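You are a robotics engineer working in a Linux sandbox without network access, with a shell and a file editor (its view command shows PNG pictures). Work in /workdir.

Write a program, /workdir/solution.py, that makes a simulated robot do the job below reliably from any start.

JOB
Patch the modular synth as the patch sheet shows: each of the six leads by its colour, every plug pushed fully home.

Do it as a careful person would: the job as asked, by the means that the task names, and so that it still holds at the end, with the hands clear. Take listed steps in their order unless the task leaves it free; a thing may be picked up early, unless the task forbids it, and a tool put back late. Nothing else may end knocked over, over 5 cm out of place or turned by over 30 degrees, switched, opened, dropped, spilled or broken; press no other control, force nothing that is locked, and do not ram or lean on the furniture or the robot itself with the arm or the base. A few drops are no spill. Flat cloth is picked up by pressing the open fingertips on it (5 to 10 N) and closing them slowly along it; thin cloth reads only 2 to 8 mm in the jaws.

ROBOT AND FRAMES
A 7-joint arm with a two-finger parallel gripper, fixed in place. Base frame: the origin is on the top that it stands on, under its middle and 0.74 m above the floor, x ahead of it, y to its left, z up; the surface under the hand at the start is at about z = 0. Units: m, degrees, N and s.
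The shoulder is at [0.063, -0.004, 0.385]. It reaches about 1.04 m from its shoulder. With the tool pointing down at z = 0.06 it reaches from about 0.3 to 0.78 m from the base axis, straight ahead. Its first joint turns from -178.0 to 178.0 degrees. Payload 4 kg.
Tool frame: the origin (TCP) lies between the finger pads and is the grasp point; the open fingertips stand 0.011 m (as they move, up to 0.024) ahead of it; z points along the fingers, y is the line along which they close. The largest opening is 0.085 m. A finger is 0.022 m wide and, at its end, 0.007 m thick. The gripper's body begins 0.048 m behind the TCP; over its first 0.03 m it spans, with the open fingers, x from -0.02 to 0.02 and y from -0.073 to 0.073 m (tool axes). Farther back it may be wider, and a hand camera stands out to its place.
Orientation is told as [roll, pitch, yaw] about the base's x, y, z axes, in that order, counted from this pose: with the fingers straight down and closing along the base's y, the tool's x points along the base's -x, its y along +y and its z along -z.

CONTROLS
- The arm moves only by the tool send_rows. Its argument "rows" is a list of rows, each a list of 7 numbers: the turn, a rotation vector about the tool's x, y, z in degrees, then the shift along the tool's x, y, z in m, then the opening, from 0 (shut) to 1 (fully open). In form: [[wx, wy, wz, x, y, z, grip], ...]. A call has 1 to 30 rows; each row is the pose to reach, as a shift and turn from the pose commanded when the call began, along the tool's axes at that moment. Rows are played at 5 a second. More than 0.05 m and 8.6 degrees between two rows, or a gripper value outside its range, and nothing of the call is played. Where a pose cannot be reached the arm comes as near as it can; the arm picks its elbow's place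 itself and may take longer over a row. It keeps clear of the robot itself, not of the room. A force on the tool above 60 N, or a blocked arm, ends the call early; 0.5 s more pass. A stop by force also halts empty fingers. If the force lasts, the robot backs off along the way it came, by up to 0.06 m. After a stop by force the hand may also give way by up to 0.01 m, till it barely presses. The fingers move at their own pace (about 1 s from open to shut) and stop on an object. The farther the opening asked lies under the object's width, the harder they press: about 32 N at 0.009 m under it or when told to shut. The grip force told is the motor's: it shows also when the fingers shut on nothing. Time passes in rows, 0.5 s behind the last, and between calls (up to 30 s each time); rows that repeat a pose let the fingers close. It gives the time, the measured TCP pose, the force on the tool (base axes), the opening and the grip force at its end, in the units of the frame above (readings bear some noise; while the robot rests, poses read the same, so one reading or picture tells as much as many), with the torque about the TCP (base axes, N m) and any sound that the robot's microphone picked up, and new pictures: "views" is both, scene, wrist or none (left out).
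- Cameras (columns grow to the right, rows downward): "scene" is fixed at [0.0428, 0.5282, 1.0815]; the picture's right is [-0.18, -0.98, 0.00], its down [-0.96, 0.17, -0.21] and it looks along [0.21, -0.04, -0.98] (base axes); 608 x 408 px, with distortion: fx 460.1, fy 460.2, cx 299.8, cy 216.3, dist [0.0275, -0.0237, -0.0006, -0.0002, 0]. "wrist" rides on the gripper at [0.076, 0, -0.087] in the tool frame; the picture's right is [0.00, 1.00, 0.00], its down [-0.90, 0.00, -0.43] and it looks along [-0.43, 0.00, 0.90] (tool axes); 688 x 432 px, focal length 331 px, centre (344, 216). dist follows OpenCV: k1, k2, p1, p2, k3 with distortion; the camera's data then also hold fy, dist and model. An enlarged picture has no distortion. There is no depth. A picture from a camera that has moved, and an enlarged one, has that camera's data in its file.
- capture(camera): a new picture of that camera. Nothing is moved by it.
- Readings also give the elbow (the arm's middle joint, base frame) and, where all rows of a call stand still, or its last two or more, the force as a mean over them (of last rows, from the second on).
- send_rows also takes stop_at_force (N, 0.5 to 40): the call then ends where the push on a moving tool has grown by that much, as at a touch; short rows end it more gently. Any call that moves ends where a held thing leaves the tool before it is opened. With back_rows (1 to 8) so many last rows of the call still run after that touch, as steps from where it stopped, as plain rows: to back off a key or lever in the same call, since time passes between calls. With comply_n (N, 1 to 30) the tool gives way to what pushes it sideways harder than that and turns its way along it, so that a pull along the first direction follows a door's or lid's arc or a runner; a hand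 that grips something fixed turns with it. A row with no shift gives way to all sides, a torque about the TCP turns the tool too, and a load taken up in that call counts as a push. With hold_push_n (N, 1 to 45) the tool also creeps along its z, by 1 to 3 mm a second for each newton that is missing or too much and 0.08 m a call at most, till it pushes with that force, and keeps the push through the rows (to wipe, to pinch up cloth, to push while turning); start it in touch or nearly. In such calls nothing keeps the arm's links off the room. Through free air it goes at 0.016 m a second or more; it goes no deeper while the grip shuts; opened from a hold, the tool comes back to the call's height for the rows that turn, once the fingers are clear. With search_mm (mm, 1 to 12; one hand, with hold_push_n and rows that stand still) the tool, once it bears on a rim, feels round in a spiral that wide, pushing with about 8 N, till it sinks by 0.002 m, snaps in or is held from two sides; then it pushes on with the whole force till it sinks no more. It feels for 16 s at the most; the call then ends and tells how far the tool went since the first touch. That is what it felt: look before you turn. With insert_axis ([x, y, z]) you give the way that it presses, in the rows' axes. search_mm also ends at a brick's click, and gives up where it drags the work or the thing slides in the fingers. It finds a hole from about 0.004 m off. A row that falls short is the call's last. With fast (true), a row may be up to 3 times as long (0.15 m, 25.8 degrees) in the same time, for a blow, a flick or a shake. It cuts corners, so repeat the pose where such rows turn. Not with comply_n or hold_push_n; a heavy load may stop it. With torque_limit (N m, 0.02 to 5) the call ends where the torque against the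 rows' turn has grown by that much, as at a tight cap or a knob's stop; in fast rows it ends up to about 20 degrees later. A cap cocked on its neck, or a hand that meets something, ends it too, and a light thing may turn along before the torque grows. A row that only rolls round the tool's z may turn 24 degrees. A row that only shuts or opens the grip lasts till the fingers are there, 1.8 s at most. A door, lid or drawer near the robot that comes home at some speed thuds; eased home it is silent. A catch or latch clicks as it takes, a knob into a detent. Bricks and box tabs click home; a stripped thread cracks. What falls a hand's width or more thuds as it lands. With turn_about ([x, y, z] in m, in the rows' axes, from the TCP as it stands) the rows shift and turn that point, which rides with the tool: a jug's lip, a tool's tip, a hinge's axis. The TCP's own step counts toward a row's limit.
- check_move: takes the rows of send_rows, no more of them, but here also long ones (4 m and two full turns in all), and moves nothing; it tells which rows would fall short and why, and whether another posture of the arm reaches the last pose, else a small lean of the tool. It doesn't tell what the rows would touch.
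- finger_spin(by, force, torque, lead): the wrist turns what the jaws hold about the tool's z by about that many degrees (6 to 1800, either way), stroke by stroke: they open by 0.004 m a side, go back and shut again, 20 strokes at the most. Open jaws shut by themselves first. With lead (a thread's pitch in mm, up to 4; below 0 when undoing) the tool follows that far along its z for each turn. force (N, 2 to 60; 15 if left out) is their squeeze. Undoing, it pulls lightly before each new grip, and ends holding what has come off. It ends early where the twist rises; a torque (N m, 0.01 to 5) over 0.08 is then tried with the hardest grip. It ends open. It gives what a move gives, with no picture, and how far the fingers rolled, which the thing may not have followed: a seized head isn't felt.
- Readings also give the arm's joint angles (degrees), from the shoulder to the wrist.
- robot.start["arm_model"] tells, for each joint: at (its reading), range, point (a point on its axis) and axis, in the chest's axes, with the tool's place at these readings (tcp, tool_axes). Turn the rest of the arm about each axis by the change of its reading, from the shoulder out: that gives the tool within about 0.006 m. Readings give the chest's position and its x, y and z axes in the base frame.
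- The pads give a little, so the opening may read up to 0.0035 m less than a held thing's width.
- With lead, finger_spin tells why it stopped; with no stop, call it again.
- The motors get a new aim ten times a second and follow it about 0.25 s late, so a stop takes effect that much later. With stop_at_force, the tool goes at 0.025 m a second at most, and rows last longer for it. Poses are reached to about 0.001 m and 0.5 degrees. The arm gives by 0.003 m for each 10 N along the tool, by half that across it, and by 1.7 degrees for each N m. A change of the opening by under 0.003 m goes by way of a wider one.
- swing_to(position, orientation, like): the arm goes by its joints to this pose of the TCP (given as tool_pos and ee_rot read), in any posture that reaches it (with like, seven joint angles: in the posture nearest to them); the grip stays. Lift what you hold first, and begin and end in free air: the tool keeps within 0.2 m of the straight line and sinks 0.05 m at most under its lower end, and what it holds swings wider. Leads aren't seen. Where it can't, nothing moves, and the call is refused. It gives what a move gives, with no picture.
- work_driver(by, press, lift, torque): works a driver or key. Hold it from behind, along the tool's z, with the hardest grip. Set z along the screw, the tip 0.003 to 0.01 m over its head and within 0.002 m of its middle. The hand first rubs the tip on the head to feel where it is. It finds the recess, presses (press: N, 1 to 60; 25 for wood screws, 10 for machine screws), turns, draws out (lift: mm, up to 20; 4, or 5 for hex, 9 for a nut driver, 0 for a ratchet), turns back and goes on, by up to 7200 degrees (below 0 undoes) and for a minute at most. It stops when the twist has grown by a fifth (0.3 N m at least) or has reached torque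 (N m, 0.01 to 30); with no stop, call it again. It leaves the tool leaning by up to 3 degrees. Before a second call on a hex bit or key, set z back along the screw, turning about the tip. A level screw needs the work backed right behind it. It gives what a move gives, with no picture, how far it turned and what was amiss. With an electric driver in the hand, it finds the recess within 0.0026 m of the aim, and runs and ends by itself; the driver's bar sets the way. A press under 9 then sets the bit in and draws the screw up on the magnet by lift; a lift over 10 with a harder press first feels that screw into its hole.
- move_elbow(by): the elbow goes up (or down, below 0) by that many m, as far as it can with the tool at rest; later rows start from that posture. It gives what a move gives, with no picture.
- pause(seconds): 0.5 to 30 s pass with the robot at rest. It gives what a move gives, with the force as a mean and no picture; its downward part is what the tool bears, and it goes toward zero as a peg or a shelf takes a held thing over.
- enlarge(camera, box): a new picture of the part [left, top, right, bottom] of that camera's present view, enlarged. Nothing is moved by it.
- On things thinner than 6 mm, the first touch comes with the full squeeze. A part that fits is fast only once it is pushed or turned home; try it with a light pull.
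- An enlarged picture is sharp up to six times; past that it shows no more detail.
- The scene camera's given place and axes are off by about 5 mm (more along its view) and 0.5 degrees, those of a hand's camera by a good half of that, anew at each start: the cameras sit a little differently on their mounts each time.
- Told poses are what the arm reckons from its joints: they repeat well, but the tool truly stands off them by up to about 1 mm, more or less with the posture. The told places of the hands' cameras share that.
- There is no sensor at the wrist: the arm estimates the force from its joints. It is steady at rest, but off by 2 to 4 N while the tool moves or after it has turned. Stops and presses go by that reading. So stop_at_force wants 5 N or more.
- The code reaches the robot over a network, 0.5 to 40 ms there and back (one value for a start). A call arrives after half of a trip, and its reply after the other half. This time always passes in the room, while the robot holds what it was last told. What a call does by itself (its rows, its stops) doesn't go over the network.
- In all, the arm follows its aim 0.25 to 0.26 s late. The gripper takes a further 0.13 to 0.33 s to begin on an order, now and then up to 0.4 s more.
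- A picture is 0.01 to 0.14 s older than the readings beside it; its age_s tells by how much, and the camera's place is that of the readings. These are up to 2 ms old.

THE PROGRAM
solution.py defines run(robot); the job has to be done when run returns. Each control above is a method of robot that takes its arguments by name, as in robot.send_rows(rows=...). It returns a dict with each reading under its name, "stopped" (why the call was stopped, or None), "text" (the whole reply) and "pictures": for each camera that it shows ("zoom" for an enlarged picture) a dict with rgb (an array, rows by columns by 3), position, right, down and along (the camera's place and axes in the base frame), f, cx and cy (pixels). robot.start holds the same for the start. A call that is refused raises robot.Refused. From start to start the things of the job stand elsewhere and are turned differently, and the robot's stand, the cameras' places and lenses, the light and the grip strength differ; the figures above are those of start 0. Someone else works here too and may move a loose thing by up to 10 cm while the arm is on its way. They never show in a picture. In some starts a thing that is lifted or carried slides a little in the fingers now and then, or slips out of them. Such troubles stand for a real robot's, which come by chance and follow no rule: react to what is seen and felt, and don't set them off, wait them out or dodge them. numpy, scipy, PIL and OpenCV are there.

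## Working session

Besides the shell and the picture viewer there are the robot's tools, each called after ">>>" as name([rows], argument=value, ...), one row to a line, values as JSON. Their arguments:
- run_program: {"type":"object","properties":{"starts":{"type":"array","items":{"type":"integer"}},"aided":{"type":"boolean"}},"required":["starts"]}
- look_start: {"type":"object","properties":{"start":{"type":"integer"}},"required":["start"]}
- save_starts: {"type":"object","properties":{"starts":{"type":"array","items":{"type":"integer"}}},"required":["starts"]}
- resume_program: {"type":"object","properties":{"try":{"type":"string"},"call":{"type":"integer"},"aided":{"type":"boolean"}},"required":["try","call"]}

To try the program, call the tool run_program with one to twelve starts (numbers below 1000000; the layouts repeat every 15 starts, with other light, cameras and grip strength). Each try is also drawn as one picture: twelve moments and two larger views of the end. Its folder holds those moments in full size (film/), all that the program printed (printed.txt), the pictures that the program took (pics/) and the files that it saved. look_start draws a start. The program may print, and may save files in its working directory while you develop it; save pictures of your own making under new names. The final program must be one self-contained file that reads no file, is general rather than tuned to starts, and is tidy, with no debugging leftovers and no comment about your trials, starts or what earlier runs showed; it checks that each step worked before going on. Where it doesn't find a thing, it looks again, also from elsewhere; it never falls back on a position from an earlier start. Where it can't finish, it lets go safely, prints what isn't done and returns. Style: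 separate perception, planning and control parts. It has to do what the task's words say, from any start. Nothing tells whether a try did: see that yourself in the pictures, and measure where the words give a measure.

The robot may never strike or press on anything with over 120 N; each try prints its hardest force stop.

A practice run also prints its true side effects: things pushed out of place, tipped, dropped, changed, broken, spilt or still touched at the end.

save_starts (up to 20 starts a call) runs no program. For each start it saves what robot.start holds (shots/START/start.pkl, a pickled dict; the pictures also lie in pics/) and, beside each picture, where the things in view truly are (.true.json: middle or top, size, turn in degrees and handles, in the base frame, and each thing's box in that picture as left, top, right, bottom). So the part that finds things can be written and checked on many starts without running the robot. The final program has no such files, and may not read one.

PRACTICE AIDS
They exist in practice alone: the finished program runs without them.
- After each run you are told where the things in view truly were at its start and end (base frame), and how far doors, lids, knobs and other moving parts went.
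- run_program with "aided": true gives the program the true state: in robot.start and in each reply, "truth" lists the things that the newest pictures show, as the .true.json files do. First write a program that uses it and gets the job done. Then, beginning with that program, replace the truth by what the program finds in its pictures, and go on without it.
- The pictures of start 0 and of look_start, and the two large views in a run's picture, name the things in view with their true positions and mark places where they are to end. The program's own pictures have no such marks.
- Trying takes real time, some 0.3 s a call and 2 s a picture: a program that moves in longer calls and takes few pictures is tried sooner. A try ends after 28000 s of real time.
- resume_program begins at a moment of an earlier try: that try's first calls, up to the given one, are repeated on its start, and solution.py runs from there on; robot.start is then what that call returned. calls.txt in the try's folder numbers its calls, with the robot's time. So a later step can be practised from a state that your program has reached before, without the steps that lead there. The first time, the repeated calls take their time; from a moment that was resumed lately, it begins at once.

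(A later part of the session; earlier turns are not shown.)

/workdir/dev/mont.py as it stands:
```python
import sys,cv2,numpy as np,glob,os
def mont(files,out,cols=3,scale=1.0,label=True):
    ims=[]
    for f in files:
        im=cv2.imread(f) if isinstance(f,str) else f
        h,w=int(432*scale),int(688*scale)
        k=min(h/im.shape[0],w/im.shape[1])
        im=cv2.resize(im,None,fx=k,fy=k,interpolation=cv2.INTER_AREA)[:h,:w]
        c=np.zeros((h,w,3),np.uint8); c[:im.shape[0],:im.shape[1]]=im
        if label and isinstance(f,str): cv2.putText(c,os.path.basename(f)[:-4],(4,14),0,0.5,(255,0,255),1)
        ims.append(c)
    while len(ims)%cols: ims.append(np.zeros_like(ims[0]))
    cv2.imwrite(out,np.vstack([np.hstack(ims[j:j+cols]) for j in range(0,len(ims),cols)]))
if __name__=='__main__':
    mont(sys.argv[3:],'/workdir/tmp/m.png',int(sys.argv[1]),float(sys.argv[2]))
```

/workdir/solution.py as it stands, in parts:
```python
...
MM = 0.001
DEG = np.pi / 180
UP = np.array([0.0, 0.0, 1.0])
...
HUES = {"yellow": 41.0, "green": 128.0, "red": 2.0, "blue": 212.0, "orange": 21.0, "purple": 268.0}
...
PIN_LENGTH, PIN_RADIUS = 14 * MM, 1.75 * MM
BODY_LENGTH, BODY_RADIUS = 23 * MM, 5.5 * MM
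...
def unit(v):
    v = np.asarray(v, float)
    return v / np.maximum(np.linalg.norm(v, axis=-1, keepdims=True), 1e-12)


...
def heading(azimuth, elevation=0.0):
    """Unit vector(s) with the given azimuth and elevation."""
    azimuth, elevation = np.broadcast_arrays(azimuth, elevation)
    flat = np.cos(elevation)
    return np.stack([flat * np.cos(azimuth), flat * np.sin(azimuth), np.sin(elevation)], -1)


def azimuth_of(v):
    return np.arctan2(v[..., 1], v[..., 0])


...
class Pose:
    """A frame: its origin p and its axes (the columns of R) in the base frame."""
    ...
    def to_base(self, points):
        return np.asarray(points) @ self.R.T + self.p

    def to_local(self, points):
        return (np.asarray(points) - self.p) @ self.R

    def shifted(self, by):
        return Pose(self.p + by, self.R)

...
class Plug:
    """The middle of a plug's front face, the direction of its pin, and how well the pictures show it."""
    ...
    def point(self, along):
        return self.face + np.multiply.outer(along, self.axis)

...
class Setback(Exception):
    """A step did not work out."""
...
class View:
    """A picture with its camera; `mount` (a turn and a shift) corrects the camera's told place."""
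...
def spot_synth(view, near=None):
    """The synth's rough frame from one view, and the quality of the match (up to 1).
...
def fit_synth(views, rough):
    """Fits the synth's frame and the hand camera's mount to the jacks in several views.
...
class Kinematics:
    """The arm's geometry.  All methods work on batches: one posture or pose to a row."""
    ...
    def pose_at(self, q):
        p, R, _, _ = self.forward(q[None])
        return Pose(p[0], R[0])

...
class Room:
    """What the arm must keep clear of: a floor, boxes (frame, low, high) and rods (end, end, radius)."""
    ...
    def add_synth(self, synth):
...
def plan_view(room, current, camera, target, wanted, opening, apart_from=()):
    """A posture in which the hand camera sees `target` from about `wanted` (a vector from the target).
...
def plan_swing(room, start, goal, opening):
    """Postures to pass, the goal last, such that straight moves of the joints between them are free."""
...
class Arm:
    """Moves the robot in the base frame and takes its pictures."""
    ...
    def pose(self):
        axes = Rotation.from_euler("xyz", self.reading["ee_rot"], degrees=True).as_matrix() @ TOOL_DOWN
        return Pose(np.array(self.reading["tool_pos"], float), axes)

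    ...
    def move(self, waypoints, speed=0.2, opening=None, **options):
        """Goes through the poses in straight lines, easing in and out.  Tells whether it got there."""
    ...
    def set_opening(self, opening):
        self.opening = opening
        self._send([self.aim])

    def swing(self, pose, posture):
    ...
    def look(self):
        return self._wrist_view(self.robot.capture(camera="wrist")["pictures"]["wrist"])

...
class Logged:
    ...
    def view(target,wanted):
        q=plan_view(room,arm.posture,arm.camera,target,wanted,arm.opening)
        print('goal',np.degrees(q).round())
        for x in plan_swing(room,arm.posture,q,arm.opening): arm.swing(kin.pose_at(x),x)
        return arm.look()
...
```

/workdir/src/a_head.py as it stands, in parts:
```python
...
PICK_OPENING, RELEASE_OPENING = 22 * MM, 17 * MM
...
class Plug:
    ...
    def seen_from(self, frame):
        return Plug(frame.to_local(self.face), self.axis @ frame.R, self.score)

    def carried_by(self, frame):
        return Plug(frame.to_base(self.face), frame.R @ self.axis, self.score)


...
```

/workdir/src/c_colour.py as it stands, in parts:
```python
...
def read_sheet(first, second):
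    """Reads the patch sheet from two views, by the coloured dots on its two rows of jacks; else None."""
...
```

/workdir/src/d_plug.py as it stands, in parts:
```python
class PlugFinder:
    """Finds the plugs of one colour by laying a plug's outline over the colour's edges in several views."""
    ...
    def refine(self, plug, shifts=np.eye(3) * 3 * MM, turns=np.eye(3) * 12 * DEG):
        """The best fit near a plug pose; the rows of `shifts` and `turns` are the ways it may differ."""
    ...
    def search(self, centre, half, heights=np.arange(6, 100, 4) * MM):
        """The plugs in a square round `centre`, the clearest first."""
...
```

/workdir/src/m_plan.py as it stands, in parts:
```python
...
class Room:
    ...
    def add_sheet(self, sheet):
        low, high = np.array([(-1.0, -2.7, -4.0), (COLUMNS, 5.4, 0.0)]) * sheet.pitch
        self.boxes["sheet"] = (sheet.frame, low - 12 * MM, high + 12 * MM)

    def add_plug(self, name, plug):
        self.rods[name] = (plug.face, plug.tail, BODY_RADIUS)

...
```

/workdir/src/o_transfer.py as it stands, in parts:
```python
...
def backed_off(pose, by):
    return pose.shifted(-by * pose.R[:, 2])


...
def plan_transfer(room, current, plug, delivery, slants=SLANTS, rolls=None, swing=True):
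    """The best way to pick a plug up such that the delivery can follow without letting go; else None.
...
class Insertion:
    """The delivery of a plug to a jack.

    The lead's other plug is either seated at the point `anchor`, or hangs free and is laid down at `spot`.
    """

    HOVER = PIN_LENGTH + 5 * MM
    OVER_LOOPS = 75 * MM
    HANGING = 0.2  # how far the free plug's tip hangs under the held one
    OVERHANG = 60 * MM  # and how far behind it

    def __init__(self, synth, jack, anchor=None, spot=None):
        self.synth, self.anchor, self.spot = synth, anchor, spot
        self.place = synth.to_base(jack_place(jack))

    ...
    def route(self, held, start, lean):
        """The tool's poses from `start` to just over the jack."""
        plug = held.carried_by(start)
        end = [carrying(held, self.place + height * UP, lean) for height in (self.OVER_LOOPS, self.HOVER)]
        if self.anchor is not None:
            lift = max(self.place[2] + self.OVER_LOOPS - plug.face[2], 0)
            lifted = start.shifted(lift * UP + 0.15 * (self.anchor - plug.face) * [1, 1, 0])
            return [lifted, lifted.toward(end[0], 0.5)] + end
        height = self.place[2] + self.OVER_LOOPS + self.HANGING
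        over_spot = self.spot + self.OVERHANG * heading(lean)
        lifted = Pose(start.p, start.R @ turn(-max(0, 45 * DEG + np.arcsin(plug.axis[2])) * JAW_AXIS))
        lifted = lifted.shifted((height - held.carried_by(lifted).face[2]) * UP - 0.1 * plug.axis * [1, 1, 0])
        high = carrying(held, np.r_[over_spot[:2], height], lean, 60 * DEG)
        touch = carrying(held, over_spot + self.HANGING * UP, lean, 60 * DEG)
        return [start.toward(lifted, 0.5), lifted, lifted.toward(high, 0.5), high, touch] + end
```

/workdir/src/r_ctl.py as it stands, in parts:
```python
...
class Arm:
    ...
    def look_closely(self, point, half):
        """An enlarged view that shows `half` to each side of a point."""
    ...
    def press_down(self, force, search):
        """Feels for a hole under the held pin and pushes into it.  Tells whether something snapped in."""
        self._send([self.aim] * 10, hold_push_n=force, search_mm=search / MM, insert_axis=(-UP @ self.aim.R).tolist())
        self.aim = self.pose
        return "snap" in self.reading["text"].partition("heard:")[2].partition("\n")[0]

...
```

View /workdir/tmp/m.png

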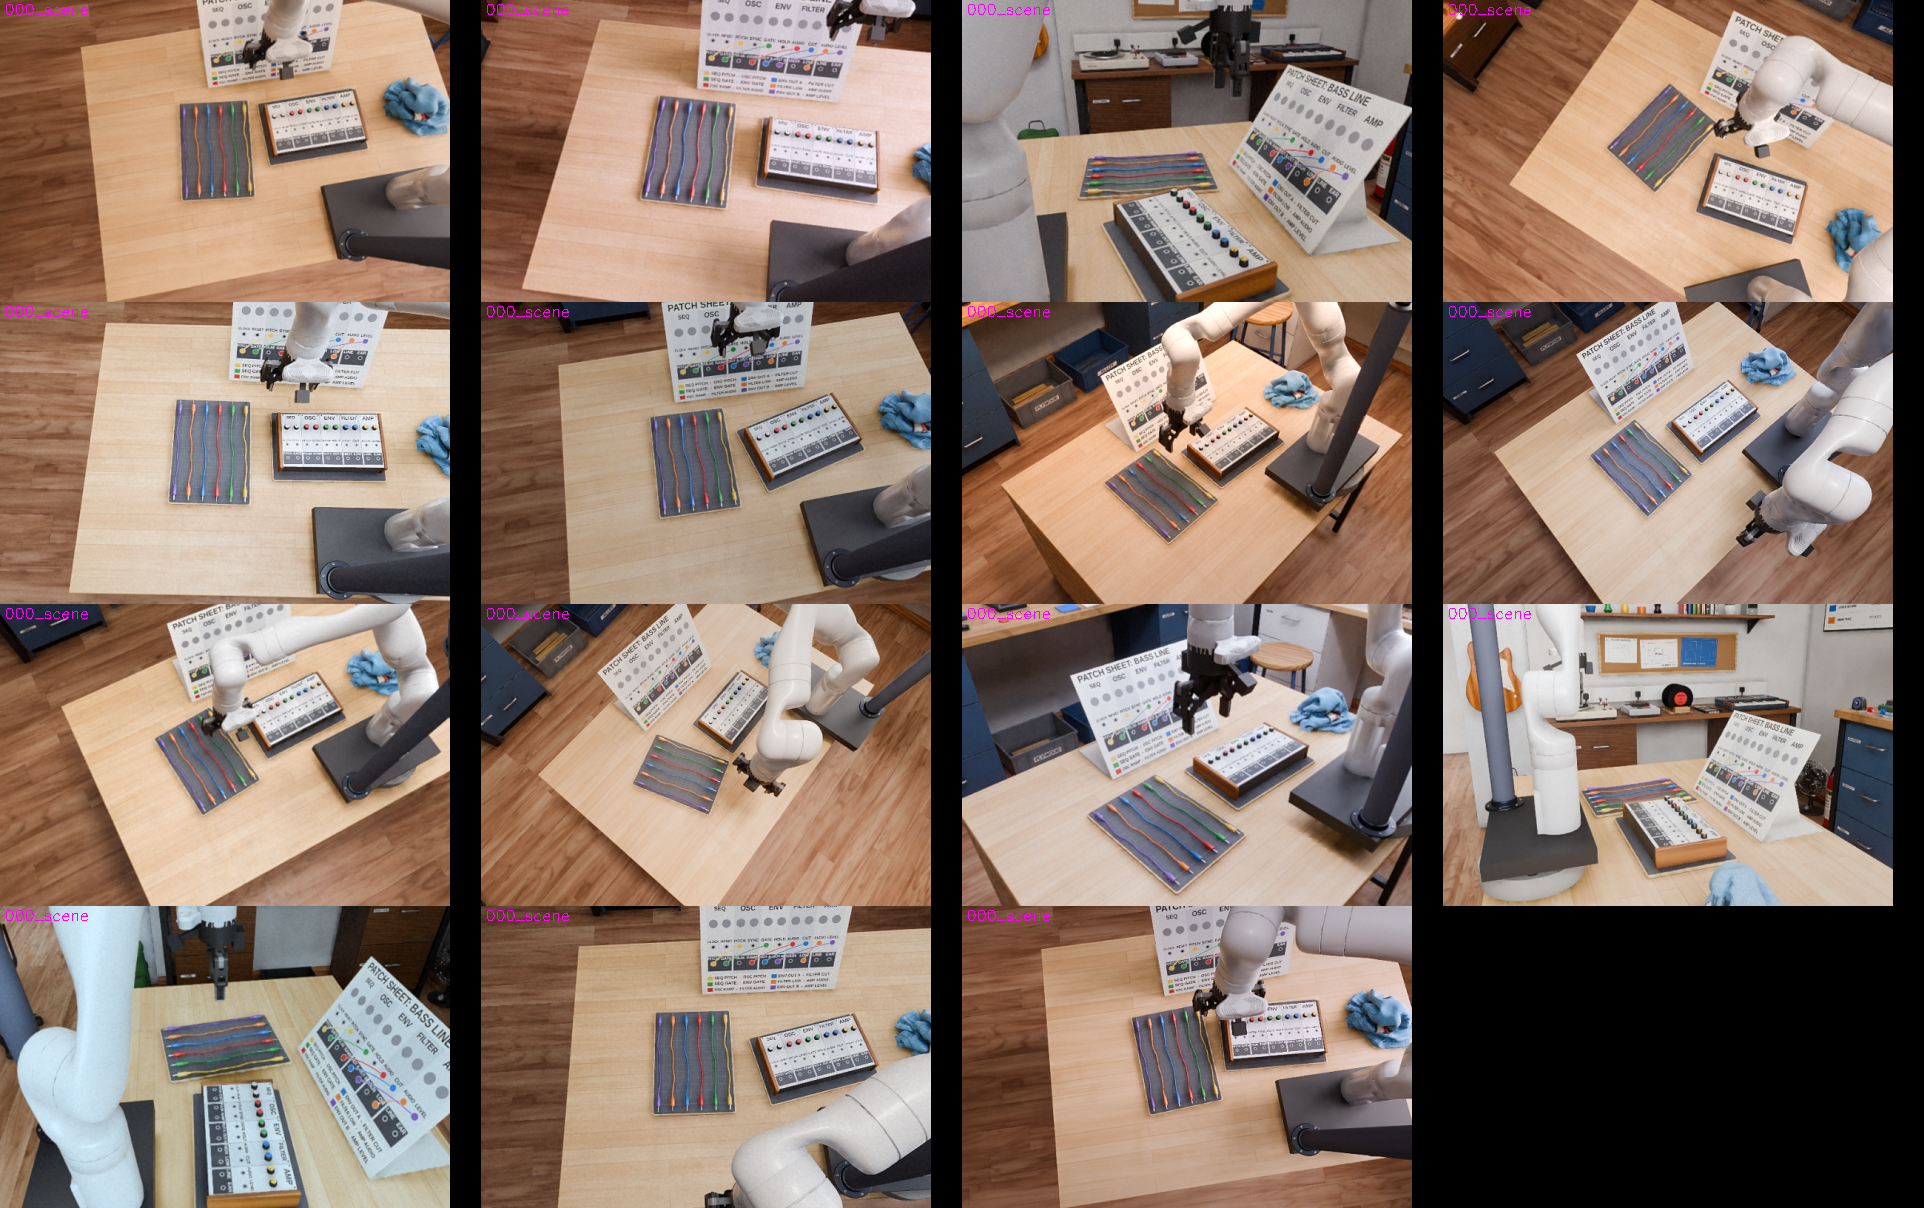

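```bash
cd /workdir && python - <<'E'
s=open('src/o_transfer.py').read()
s=s.replace("or hangs free and is laid down at `spot`.","or hangs free and is laid down as `laid`.")
s=s.replace("anchor=None, spot=None):\n        self.synth, self.anchor, self.spot = synth, anchor, spot","anchor=None, laid=None):\n        self.synth, self.jack, self.anchor, self.laid = synth, jack, anchor, laid")
s=s.replace("over_spot = self.spot + self.OVERHANG * heading(lean)","over_spot = self.laid.point(PIN_LENGTH) - BODY_RADIUS * UP + self.OVERHANG * heading(lean)")
s=s.replace("high, touch] + end","high, touch, touch.shifted(-0.1 * self.laid.axis - 0.08 * UP)] + end")
open('src/o_transfer.py','w').write(s)
E
cat > src/t_job.py <<'E'
# ----------------------------------------------------------------------------------------------------
# The job
# ----------------------------------------------------------------------------------------------------

class Patcher:
    """Does the job step by step, and keeps what is known about the scene."""

    def __init__(self, robot):
        self.robot = robot
        self.arm = Arm(robot)
        self.kinematics = Kinematics(robot.start)
        self.room = Room(self.kinematics)
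        self.synth, self.patch = None, {}
        self.loose = {}
        self.seated = set()

    def go_to(self, posture):
        route = plan_swing(self.room, self.arm.posture, posture, self.arm.opening)
        if not route or not all(self.arm.swing(self.kinematics.pose_at(q), q) for q in route):
            raise Setback("the arm found no way")

    def views_of(self, target, lines):
        """Pictures of a point from about the given vectors, as far as the arm can take them."""
        views = []
        for line in lines:
            posture = plan_view(self.room, self.arm.posture, self.arm.camera, target, line, self.arm.opening,
                                [view.camera.p - target for view in views])
            if posture is not None:
                self.go_to(posture)
                views.append(self.arm.look())
        return views

    def survey(self):
        arm, room = self.arm, self.room
        rough, _ = spot_synth(View(self.robot.start["pictures"]["scene"]))
        arm.move([arm.aim.shifted(max(0.38 - arm.aim.p[2], 0) * UP)], opening=PICK_OPENING)
        u, v = rough.R[:, 0], rough.R[:, 1]
        views = self.views_of(rough.to_base([0.03, 0.3, 0.05]), [0.4 * UP - 0.25 * v + side * u for side in (-0.1, 0.1)])
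        sheet = read_sheet(*views)
        self.patch = sheet.patch
        room.add_sheet(sheet)
        room.add_synth(rough)
        room.floor = room.CLUTTER_HEIGHT
        views = self.views_of(rough.to_base([0.126, 0.02, 0]), [0.25 * unit(w) for w in (UP, UP + 0.7 * v, UP - 0.7 * u)])
        self.synth, arm.mount, miss = fit_synth(views, rough)
        room.add_synth(self.synth)
        centre = self.synth.to_base([-0.2, 0.17, -0.04])
        views = self.views_of(centre, [0.3 * unit(UP + side * u) for side in (0.25, -0.25)])
        for colour in HUES:
            self.loose[colour] = PlugFinder(views, colour).search(centre, 0.2, np.arange(6, 24, 4) * MM)[0]

    def look_at_plug(self, colour, plug, hover):
        views = []
        for side in (-1, 1):
            self.arm.move([hover.shifted(side * 35 * MM * hover.R[:, 1])], opening=PICK_OPENING)
            views.append(self.arm.look_closely(plug.middle, 50 * MM))
        finder = PlugFinder(views, colour)
        return finder.refine(finder.search(plug.middle, 40 * MM)[0])

    def pick(self, colour, plug, delivery):
        arm, room = self.arm, self.room
        plan = plan_transfer(room, arm.posture, plug, delivery)
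        self.go_to(plan.posture)
        plug = self.look_at_plug(colour, plug, plan.approach[0])
        plan = plan_transfer(room, arm.posture, plug, delivery, swing=False)
        arm.move(plan.approach[1:2], speed=0.12)
        arm.move(plan.approach[2:], speed=0.025, stop_at_force=12)
        arm.aim = arm.pose
        arm.set_opening(0.0)
        held = plug.seen_from(arm.pose)
        held = Plug(held.face * [1, 0, 1], unit(held.axis * [1, 0, 1]))
        arm.move(plan.approach[1:2], speed=0.1)
        arm.look_closely(arm.pose.to_base(held.middle), 35 * MM)
        return held, plan

    def insert(self, held, delivery, lean):
        arm = self.arm
        arm.move(delivery.route(held, arm.aim, lean), speed=0.16)
        arm.look_closely(arm.pose.to_base(held.middle), 35 * MM)
        snapped = arm.press_down(15, 5 * MM)
        depth = held.carried_by(arm.pose).face[2] - delivery.place[2]
        if not snapped:
            raise Setback(f"no snap {depth}")
        arm.set_opening(RELEASE_OPENING)
        clear = backed_off(arm.aim, 45 * MM)
        arm.move([clear, clear.shifted(50 * MM * UP + 20 * MM * heading(lean))], speed=0.1)
        arm.opening = PICK_OPENING
        self.seated.add(delivery.jack)
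        self.room.add_plug(delivery.jack, Plug(delivery.place, -UP))

    def find(self, colour, centre):
        u, v = self.synth.R[:, 0], self.synth.R[:, 1]
        views = self.views_of(centre, [0.22 * unit(UP + 0.3 * v + side * u) for side in (0.25, -0.25)])
        return PlugFinder(views, colour).search(centre, 0.1)


E
cat > dev/log.py <<'E'
np.set_printoptions(precision=4,suppress=True,linewidth=200)
_LOG=open('log.txt','a'); _J=[None]
def L(*a): print(*a,file=_LOG,flush=True)
def _S(): return _J[0].synth if _J[0] is not None and _J[0].synth is not None else Pose(np.zeros(3),np.eye(3))
def _mm(p): return '('+' '.join(f'{x*1000:.1f}' for x in p)+')'
def _f(x):
    S=_S()
    if isinstance(x,Plug):
        if abs(x.face[1])<1e-9: return f"Held[{_mm(x.face)} {np.arctan2(x.axis[0],x.axis[2])/DEG:.1f} s{x.score:.2f}]"
        l=x.seen_from(S); return f"Plug[c{_mm(l.point(-.009))} az{azimuth_of(l.axis)/DEG%360:.0f} dip{-np.arcsin(l.axis[2])/DEG:.0f} s{x.score:.2f}]"
    if isinstance(x,Transfer): return f"Transfer[c{x.cost:.1f} slant{x.slant/DEG:.0f} roll{x.roll/DEG:.0f} lean{(x.lean-azimuth_of(S.R[:,0]))/DEG%360:.0f} {np.degrees(x.posture).round().astype(int)}]"
    if isinstance(x,Pose): return f"Pose[{x.p} {azimuth_of(x.R[:,0])/DEG:.1f}]"
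    if isinstance(x,Sheet): return f"Sheet[{x.frame.p} {x.pitch:.4f} {x.patch}]"
    if isinstance(x,(list,tuple)): return '['+', '.join(map(_f,x[:4]))+']'
    if isinstance(x,float): return f'{x:.4f}'
    if isinstance(x,(str,int,np.ndarray,type(None),np.bool_,set)): return str(x)
    return type(x).__name__
def _truth(T,colour):
    S=_S()
    for t in T:
        if colour and t['name'].startswith(colour):
            if 'plug' in t['name']: L(f"        true {colour} c{_mm(S.to_local(t['centre']))} az{(t['yaw']+90-azimuth_of(S.R[:,0])/DEG)%180:.0f}|{(t['yaw']+90-azimuth_of(S.R[:,0])/DEG)%180+180:.0f} dip{90-t.get('tilt',0)} tool{_mm(_J[0].arm.pose.to_local(t['centre']))}")
class Logged:
    def __init__(s,r):
        s._r=r; s.start=r.start; s.Refused=r.Refused; s.n=0; s.truth=r.start.get('truth'); s.colour=None; s.last=r.start
    def __getattr__(s,name):
        f=getattr(s._r,name)
        def g(**kw):
            import pickle
            try: r=f(**kw)
            except s.Refused as e:
                L('   REFUSED',name,e); raise
            s.n+=1
            if 'tool_pos' in r:
                s.last=r
                extra=[l for l in r['text'].split('\n') if not l.startswith(('clock','tool_pos','ee_rot','contact_f','mean f','moment','gripper_w','grip_f','joint','elbow','chest'))]
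                L(f"      #{s.n} {name}{len(kw['rows']) if 'rows' in kw else ''} t={r['clock']} p={_mm(_S().to_local(r['tool_pos']))} F={r['contact_force']} w={r['gripper_width']} q={[round(x) for x in r['joint angles']]}",*extra)
            else: L(f"      #{s.n} {name}")
            if r.get('pictures'):
                k,pic=next(iter(r['pictures'].items())); j=_J[0]
                cv2.imwrite(f'v{s.n:03d}.png',np.asarray(pic['rgb'])[...,::-1])
                pickle.dump(dict(pic={a:b for a,b in pic.items() if a!='rgb'},kind=k,truth=r.get('truth'),colour=s.colour,tool=(j.arm.pose.p,j.arm.pose.R),width=j.arm.width,mount=j.arm.mount,synth=(_S().p,_S().R),stack=list(_STACK),seated=set(j.seated)),open(f'v{s.n:03d}.pkl','wb'))
                if r.get('truth'): s.truth=r['truth']; _truth(r['truth'],s.colour)
            return r
        return g
_STACK=[]
def _wrap(f,name):
    def g(*a,**k):
        import time
        t=time.process_time(); _STACK.append(name)
        for x in a:
            if isinstance(x,str) and x in HUES and _J[0]: _J[0].robot.colour=x
        try: r=f(*a,**k)
        except Setback as e:
            L(' '*len(_STACK)+name,'SETBACK',e); raise
        finally: _STACK.pop()
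        L(' '*len(_STACK),name,*[_f(x) for x in a if isinstance(x,(str,tuple))],'->',_f(r),f'{time.process_time()-t:.1f}s')
        return r
    return g
for _n in ('plan_transfer','fit_synth','read_sheet','plan_lay'):
    if _n in globals(): globals()[_n]=_wrap(globals()[_n],_n)
for _n,_v in list(vars(Patcher).items()):
    if callable(_v) and not isinstance(_v,staticmethod) and _n not in ('__init__','go_to','views_of'): setattr(Patcher,_n,_wrap(_v,_n))
_init=Patcher.__init__
def _i(s,robot):
    _init(s,Logged(robot)); _J[0]=s
Patcher.__init__=_i
E
cat > dev/e5.py <<'E'
def run(robot):
    j=Patcher(robot); j.survey(); S=j.synth; arm=j.arm
    for c,u in (('orange',0.07),('purple',0.09)):
        out,inn=j.patch[c]
        ax=S.R@heading(235*DEG)
        laid=Plug(S.to_base([u,0.0,BODY_RADIUS])-PIN_LENGTH*ax,ax)
        d=Insertion(S,inn,laid=laid); L('want',_f(laid))
        held,plan=j.pick(c,j.loose[c],d)
        if c=='orange':
            R=d.route(held,arm.aim,plan.lean)
            for part in (R[:2],R[2:4],R[4:5],R[5:6],R[6:7]):
                arm.move(part,speed=0.16); j.robot.capture(camera='scene'); arm.look()
            d.route=lambda *a:R[-1:]
        j.insert(held,d,plan.lean)
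        p=j.find(c,laid.middle)[0]
        d=Insertion(S,out,anchor=d.place)
        held,plan=j.pick(c,p,d)
        j.insert(held,d,plan.lean)
        j.views_of(d.place,[0.25*UP])
E
cat > mk.sh <<'E'
#!/bin/bash
cd /workdir; cat src/[a-y]_*.py dev/log.py "$@" > solution.py; python -m py_compile solution.py
E
chmod +x mk.sh; ./mk.sh dev/e5.py
```

```text
(no output)
```

>>> run_program(starts=[0], aided=true)

```text
start 0: the program crashed; ended at 84 s after 56 calls; force stops 0; side effects: none; picture: runs/007_start0/film.png
truly, at the start (base frame, m): yellow patch lead middle [0.293, 0.401, 0.012]; yellow patch plug middle [0.161, 0.417, 0.014], turned -97.0 degrees; yellow patch plug middle [0.425, 0.384, 0.014], turned -97.0 degrees; green patch lead middle [0.298, 0.44, 0.012]; green patch plug middle [0.166, 0.457, 0.014], turned -97.0 degrees; green patch plug middle [0.43, 0.424, 0.014], turned -97.0 degrees; red patch lead middle [0.303, 0.48, 0.012]; red patch plug middle [0.171, 0.497, 0.014], turned -97.0 degrees; red patch plug middle [0.435, 0.464, 0.014], turned -97.0 degrees; blue patch lead middle [0.308, 0.52, 0.012]; blue patch plug middle [0.176, 0.536, 0.014], turned -97.0 degrees; blue patch plug middle [0.44, 0.503, 0.014], turned -97.0 degrees; orange patch lead middle [0.313, 0.56, 0.012]; orange patch plug middle [0.181, 0.576, 0.014], turned -97.0 degrees; orange patch plug middle [0.445, 0.543, 0.014], turned -97.0 degrees; purple patch lead middle [0.318, 0.599, 0.012]
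truly, at the end (base frame, m): yellow patch lead middle [0.293, 0.401, 0.012]; yellow patch plug middle [0.161, 0.417, 0.014], turned -97.0 degrees; yellow patch plug middle [0.425, 0.384, 0.014], turned -97.0 degrees; green patch lead middle [0.298, 0.44, 0.012]; green patch plug middle [0.166, 0.457, 0.014], turned -97.0 degrees; green patch plug middle [0.43, 0.424, 0.014], turned -97.0 degrees; red patch lead middle [0.303, 0.48, 0.012]; red patch plug middle [0.171, 0.497, 0.014], turned -97.0 degrees; red patch plug middle [0.435, 0.464, 0.014], turned -97.0 degrees; blue patch lead middle [0.308, 0.52, 0.012]; blue patch plug middle [0.176, 0.536, 0.014], turned -97.0 degrees; blue patch plug middle [0.44, 0.503, 0.014], turned -97.0 degrees; orange patch lead middle [0.242, 0.102, 0.061]; orange patch plug middle [0.217, 0.191, 0.014], turned 162.0 degrees; orange patch plug middle [0.311, 0.079, 0.064], turned -77.0 degrees; purple patch lead middle [0.318, 0.599, 0.012]
Traceback (most recent call last):
  File "solution.py", line 1178, in run
    held,plan=j.pick(c,p,d)
              ~~~~~~^^^^^^^
  File "solution.py", line 1147, in g
    try: r=f(*a,**k)
           ~^^^^^^^^
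  File "solution.py", line 1064, in pick
    arm.move(plan.approach[1:2], speed=0.12)
             ^^^^^^^^^^^^^
AttributeError: 'NoneType' object has no attribute 'approach'
```

```bash
cd /workdir; cut -c1-230 runs/007_start0/log.txt; ls runs/007_start0/v*.png
```

```text
      #1 send_rows4 t=2.6 p=(420.6 336.8 380.3) F=[-0.8, 0.6, 1.1] w=0.0224 q=[37, 27, -10, 77, 4, 77, 133]
      #2 swing_to t=4.4 p=(433.2 356.5 451.0) F=[-1.1, -1.3, -2.8] w=0.0224 q=[56, 28, -3, 66, 26, 88, 122]
      #3 capture
      #4 swing_to t=6.9 p=(426.7 183.7 451.9) F=[-1.0, -0.6, 0.8] w=0.0224 q=[27, -3, 3, 106, -3, 54, 155]
      #5 capture
  read_sheet -> Sheet[[0.5652 0.4504 0.0916] 0.0385 {'yellow': ((0, 0), (1, 2)), 'green': ((0, 1), (1, 4)), 'red': ((0, 3), (1, 6)), 'blue': ((0, 4), (1, 7)), 'orange': ((0, 7), (1, 8)), 'purple': ((0, 5), (1, 9))}] 0.1s
      #6 swing_to t=9.0 p=(339.4 139.5 204.9) F=[-1.1, -4.8, 4.2] w=0.0224 q=[17, 24, 0, 123, -15, 41, 135]
      #7 capture
      #8 swing_to t=11.7 p=(387.9 116.1 173.3) F=[0.3, -2.6, 3.8] w=0.0224 q=[5, 49, -2, 93, -15, 74, 97]
      #9 capture
      #10 swing_to t=14.4 p=(346.1 235.1 196.2) F=[-0.1, -2.4, 2.9] w=0.0224 q=[47, 44, -2, 92, 12, 73, 88]
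      #11 capture
  fit_synth -> [Pose[[0.2729 0.3024 0.0553] -90.4], [-0.004   0.001   0.0004  0.0002  0.0008  0.0017], 0.3599] 1.3s
      #12 swing_to t=17.8 p=(-117.5 213.5 144.8) F=[0.2, -2.4, 2.4] w=0.0224 q=[18, 51, -27, 78, -2, 49, 108]
      #13 capture
      #14 swing_to t=20.2 p=(-187.2 199.3 164.8) F=[-1.7, -3.1, 4.3] w=0.0224 q=[47, 58, -1, 47, -3, 80, 73]
      #15 capture
 survey -> None 5.4s
want Plug[c(83.2 18.8 5.5) az235 dip-0 s0.00]
  plan_transfer -> Transfer[c0.9 slant30 roll0 lean90 [ 76  76 -20  71 -97 -78  36]] 0.2s
      #16 swing_to t=27.4 p=(-546.5 121.2 297.4) F=[0.2, -2.3, 7.6] w=0.0224 q=[62, 57, -11, 59, -49, 1, 54]
      #17 swing_to t=32.0 p=(-251.3 78.8 23.4) F=[-2.8, -3.4, 5.5] w=0.0224 q=[77, 76, -20, 71, -97, -77, 36]
      #18 send_rows3 t=33.3 p=(-286.3 82.4 22.9) F=[-2.0, -3.6, 6.8] w=0.0224 q=[78, 79, -20, 61, -98, -78, 43]
      #19 enlarge
        true orange c(-273.0 -93.9 -41.3) az83|263 dip0 tool(-149.5 32.4 -109.5)
        true orange c(-241.9 170.4 -41.3) az83|263 dip0 tool(-2.7 34.5 112.4)
      #20 send_rows4 t=34.7 p=(-216.6 75.3 23.7) F=[-3.1, -1.3, 7.4] w=0.0224 q=[76, 73, -19, 80, -96, -76, 30]
      #21 enlarge
        true orange c(-273.0 -93.9 -41.3) az83|263 dip0 tool(-150.2 -38.0 -109.7)
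        true orange c(-241.9 170.4 -41.3) az83|263 dip0 tool(-3.8 -35.2 112.4)
  look_at_plug orange -> Plug[c(-241.1 171.3 -42.0) az84 dip2 s0.50] 0.5s
  plan_transfer -> Transfer[c0.4 slant30 roll0 lean90 [ 76  73 -19  80 -96 -76  30]] 0.1s
      #22 send_rows6 t=37.0 p=(-243.5 151.4 -5.7) F=[-2.5, -2.4, 8.0] w=0.0224 q=[71, 79, -16, 69, -93, -72, 37]
      #23 send_rows6 t=38.7 p=(-243.3 149.5 -24.5) F=[-0.4, -1.6, 1.2] w=0.0224 q=[72, 81, -16, 67, -92, -72, 36]
      #24 send_rows1 t=40.0 p=(-243.6 149.7 -24.4) F=[0.4, 0.0, 2.5] w=0.0106 q=[72, 81, -16, 67, -92, -71, 36]
      #25 send_rows3 t=41.1 p=(-243.2 150.8 -6.6) F=[0.5, -1.3, -1.3] w=0.0106 q=[71, 79, -16, 69, -92, -72, 36]
      #26 enlarge
        true orange c(-273.0 -91.9 -41.3) az84|264 dip0 tool(-160.3 -4.3 -187.8)
        true orange c(-241.9 171.4 -23.3) az84|264 dip0 tool(-3.0 -0.7 26.4)
 pick orange -> [Held[(1.3 0.0 35.6) 29.9 s0.00], Transfer[c0.4 slant30 roll0 lean90 [ 76  73 -19  80 -96 -76  30]]] 0.8s
      #27 send_rows13 t=44.3 p=(-252.0 52.2 308.4) F=[0.1, -2.0, -1.4] w=0.0106 q=[54, 48, -47, 54, -132, -90, 84]
      #28 capture
        true orange c(-267.2 -65.8 103.7) az91|271 dip76 tool(-167.9 -2.0 167.0)
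        true orange c(-252.0 56.3 282.7) az92|272 dip42 tool(-2.7 -0.3 25.9)
      #29 capture
        true orange c(-266.2 -63.8 103.7) az91|271 dip76 tool(-165.8 -1.2 167.5)
        true orange c(-252.0 56.3 282.7) az92|272 dip42 tool(-2.7 -0.3 25.9)
      #30 send_rows13 t=47.5 p=(71.6 59.7 308.3) F=[1.8, -1.7, -1.3] w=0.0106 q=[-13, 24, -73, 103, -156, -71, 114]
      #31 capture
        true orange c(153.3 14.2 109.7) az115|295 dip65 tool(-45.7 82.6 198.2)
        true orange c(72.0 56.6 281.7) az99|279 dip57 tool(-3.1 0.5 26.6)
      #32 capture
        true orange c(151.3 13.2 108.7) az114|294 dip66 tool(-46.7 80.6 199.2)
        true orange c(72.0 56.6 281.7) az99|279 dip57 tool(-3.1 0.5 26.6)
      #33 send_rows5 t=49.1 p=(70.9 59.6 233.1) F=[1.3, -3.4, -0.3] w=0.0106 q=[-7, 29, -65, 112, -149, -59, 107]
      #34 capture
        true orange c(27.4 -4.7 22.7) az84|264 dip81 tool(-64.2 -42.6 210.6)
        true orange c(71.0 56.6 206.7) az99|279 dip57 tool(-3.0 0.2 26.4)
      #35 capture
        true orange c(28.4 -4.7 22.7) az84|264 dip80 tool(-64.2 -41.6 210.6)
        true orange c(71.0 56.6 206.7) az99|279 dip57 tool(-3.0 0.2 26.4)
      #36 send_rows6 t=50.8 p=(128.7 142.2 152.9) F=[1.5, -3.4, -1.9] w=0.0106 q=[-12, 41, -56, 112, -137, -52, 112]
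      #37 capture
        true orange c(100.6 -31.2 9.7) az91|271 dip80 tool(-173.4 -27.4 143.3)
        true orange c(128.4 139.0 126.7) az99|279 dip57 tool(-3.2 -0.2 26.2)
      #38 capture
        true orange c(100.6 -31.2 9.7) az91|271 dip80 tool(-173.4 -27.4 143.3)
        true orange c(128.4 139.0 126.7) az99|279 dip57 tool(-3.2 -0.2 26.2)
      #39 send_rows7 t=52.8 p=(224.9 57.8 104.3) F=[1.9, -1.2, -2.9] w=0.0106 q=[-24, 57, -56, 108, -147, -68, 131]
      #40 capture
        true orange c(109.7 -46.1 -34.3) az62|242 dip30 tool(-19.9 -114.5 172.6)
        true orange c(225.1 42.7 82.7) az101|281 dip87 tool(-2.2 0.3 26.3)
      #41 capture
        true orange c(109.7 -46.1 -34.3) az62|242 dip30 tool(-19.9 -114.5 172.6)
        true orange c(225.1 42.7 82.7) az101|281 dip87 tool(-2.2 0.3 26.3)
      #42 send_rows4 t=54.2 p=(224.5 57.2 48.0) F=[1.4, -2.6, -1.7] w=0.0106 q=[-22, 63, -50, 109, -142, -62, 130]
      #43 enlarge
        true orange c(112.7 -52.1 -38.3) az41|221 dip17 tool(-51.1 -111.5 129.8)
        true orange c(224.1 41.7 26.7) az101|281 dip87 tool(-2.7 -0.3 26.2)
      #44 send_rows10 t=62.2 p=(223.6 55.7 28.7) F=[2.4, -3.0, -1.7] w=0.0106 q=[-21, 67, -49, 106, -142, -64, 131] the tool went since the first touch: [-0.0025, 0.0009, -0.015] heard: snap stopped in row 10: it sank and bears ag
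      #45 send_rows1 t=63.3 p=(223.5 55.6 28.6) F=[2.2, -3.0, -2.9] w=0.0167 q=[-21, 67, -49, 106, -142, -64, 131]
      #46 send_rows7 t=65.2 p=(223.7 100.3 116.2) F=[2.6, -2.8, -3.0] w=0.0167 q=[-22, 61, -56, 96, -149, -79, 135]
 insert -> None 0.0s
      #47 swing_to t=68.6 p=(97.1 2.5 135.7) F=[0.9, -2.7, -0.7] w=0.0167 q=[-4, 30, -48, 132, -158, -27, 102]
      #48 capture
        true orange c(113.8 -53.1 -40.3) az161|341 dip0 tool(-20.3 57.4 175.1)
        true orange c(223.1 39.7 8.7) az103|283 dip89 tool(93.4 122.2 98.7)
      #49 swing_to t=70.7 p=(73.1 2.8 136.2) F=[0.6, -1.9, -1.9] w=0.0167 q=[20, 35, -40, 117, -151, -51, 120]
      #50 capture
        true orange c(112.8 -54.1 -40.3) az159|339 dip0 tool(-39.3 -5.5 185.4)
        true orange c(223.1 39.7 8.7) az103|283 dip89 tool(4.9 135.8 147.2)
 find orange -> [Plug[c(111.5 -49.4 -30.8) az258 dip61 s0.22], Plug[c(114.1 -54.6 -40.4) az143 dip-50 s0.20], Plug[c(-18.9 -20.7 0.5) az274 dip-0 s0.17], Plug[c(-18.9 -3.0 0.4) az87 dip2 s0.11]] 0.5s
  plan_transfer -> Transfer[c1.2 slant30 roll30 lean135 [ 43  37 -17 123  20  37  65]] 0.2s
      #51 swing_to t=76.3 p=(-152.3 87.4 223.7) F=[2.2, 0.5, -1.4] w=0.0167 q=[32, 26, -29, 120, -68, -8, 95]
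      #52 swing_to t=81.3 p=(84.0 -39.7 77.6) F=[2.3, 2.5, -7.6] w=0.0167 q=[42, 37, -17, 123, 20, 37, 66]
      #53 send_rows3 t=82.4 p=(109.9 -61.0 86.2) F=[2.6, 0.5, -5.6] w=0.0217 q=[43, 34, -17, 130, 21, 34, 64]
      #54 enlarge
        true orange c(111.8 -55.1 -40.3) az160|340 dip0 tool(3.0 32.3 122.4)
        true orange c(223.1 39.7 8.7) az103|283 dip89 tool(-143.4 -4.7 91.5)
      #55 send_rows4 t=83.8 p=(57.4 -18.3 68.6) F=[0.9, 0.5, -6.0] w=0.0217 q=[42, 41, -17, 117, 21, 40, 66]
      #56 enlarge
        true orange c(111.8 -55.1 -41.3) az162|342 dip0 tool(2.6 -36.3 122.7)
        true orange c(223.1 39.7 8.7) az103|283 dip89 tool(-143.9 -73.7 90.9)
  look_at_plug orange -> Plug[c(111.9 -54.8 -40.3) az163 dip-4 s0.47] 0.5s
  plan_transfer -> None 0.0s
runs/007_start0/v003.png
runs/007_start0/v005.png
runs/007_start0/v007.png
runs/007_start0/v009.png
runs/007_start0/v011.png
runs/007_start0/v013.png
runs/007_start0/v015.png
runs/007_start0/v019.png
runs/007_start0/v021.png
runs/007_start0/v026.png
runs/007_start0/v028.png
runs/007_start0/v029.png
runs/007_start0/v031.png
runs/007_start0/v032.png
runs/007_start0/v034.png
runs/007_start0/v035.png
runs/007_start0/v037.png
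runs/007_start0/v038.png
runs/007_start0/v040.png
runs/007_start0/v041.png
runs/007_start0/v043.png
runs/007_start0/v048.png
runs/007_start0/v050.png
runs/007_start0/v054.png
runs/007_start0/v056.png
```

```bash
cd /workdir && python dev/mont.py 4 0.7 runs/007_start0/v0{03,13,19,26,29,32,35,38,40,41,43,48,50,54,56}.png
```

```text
(no output)
```

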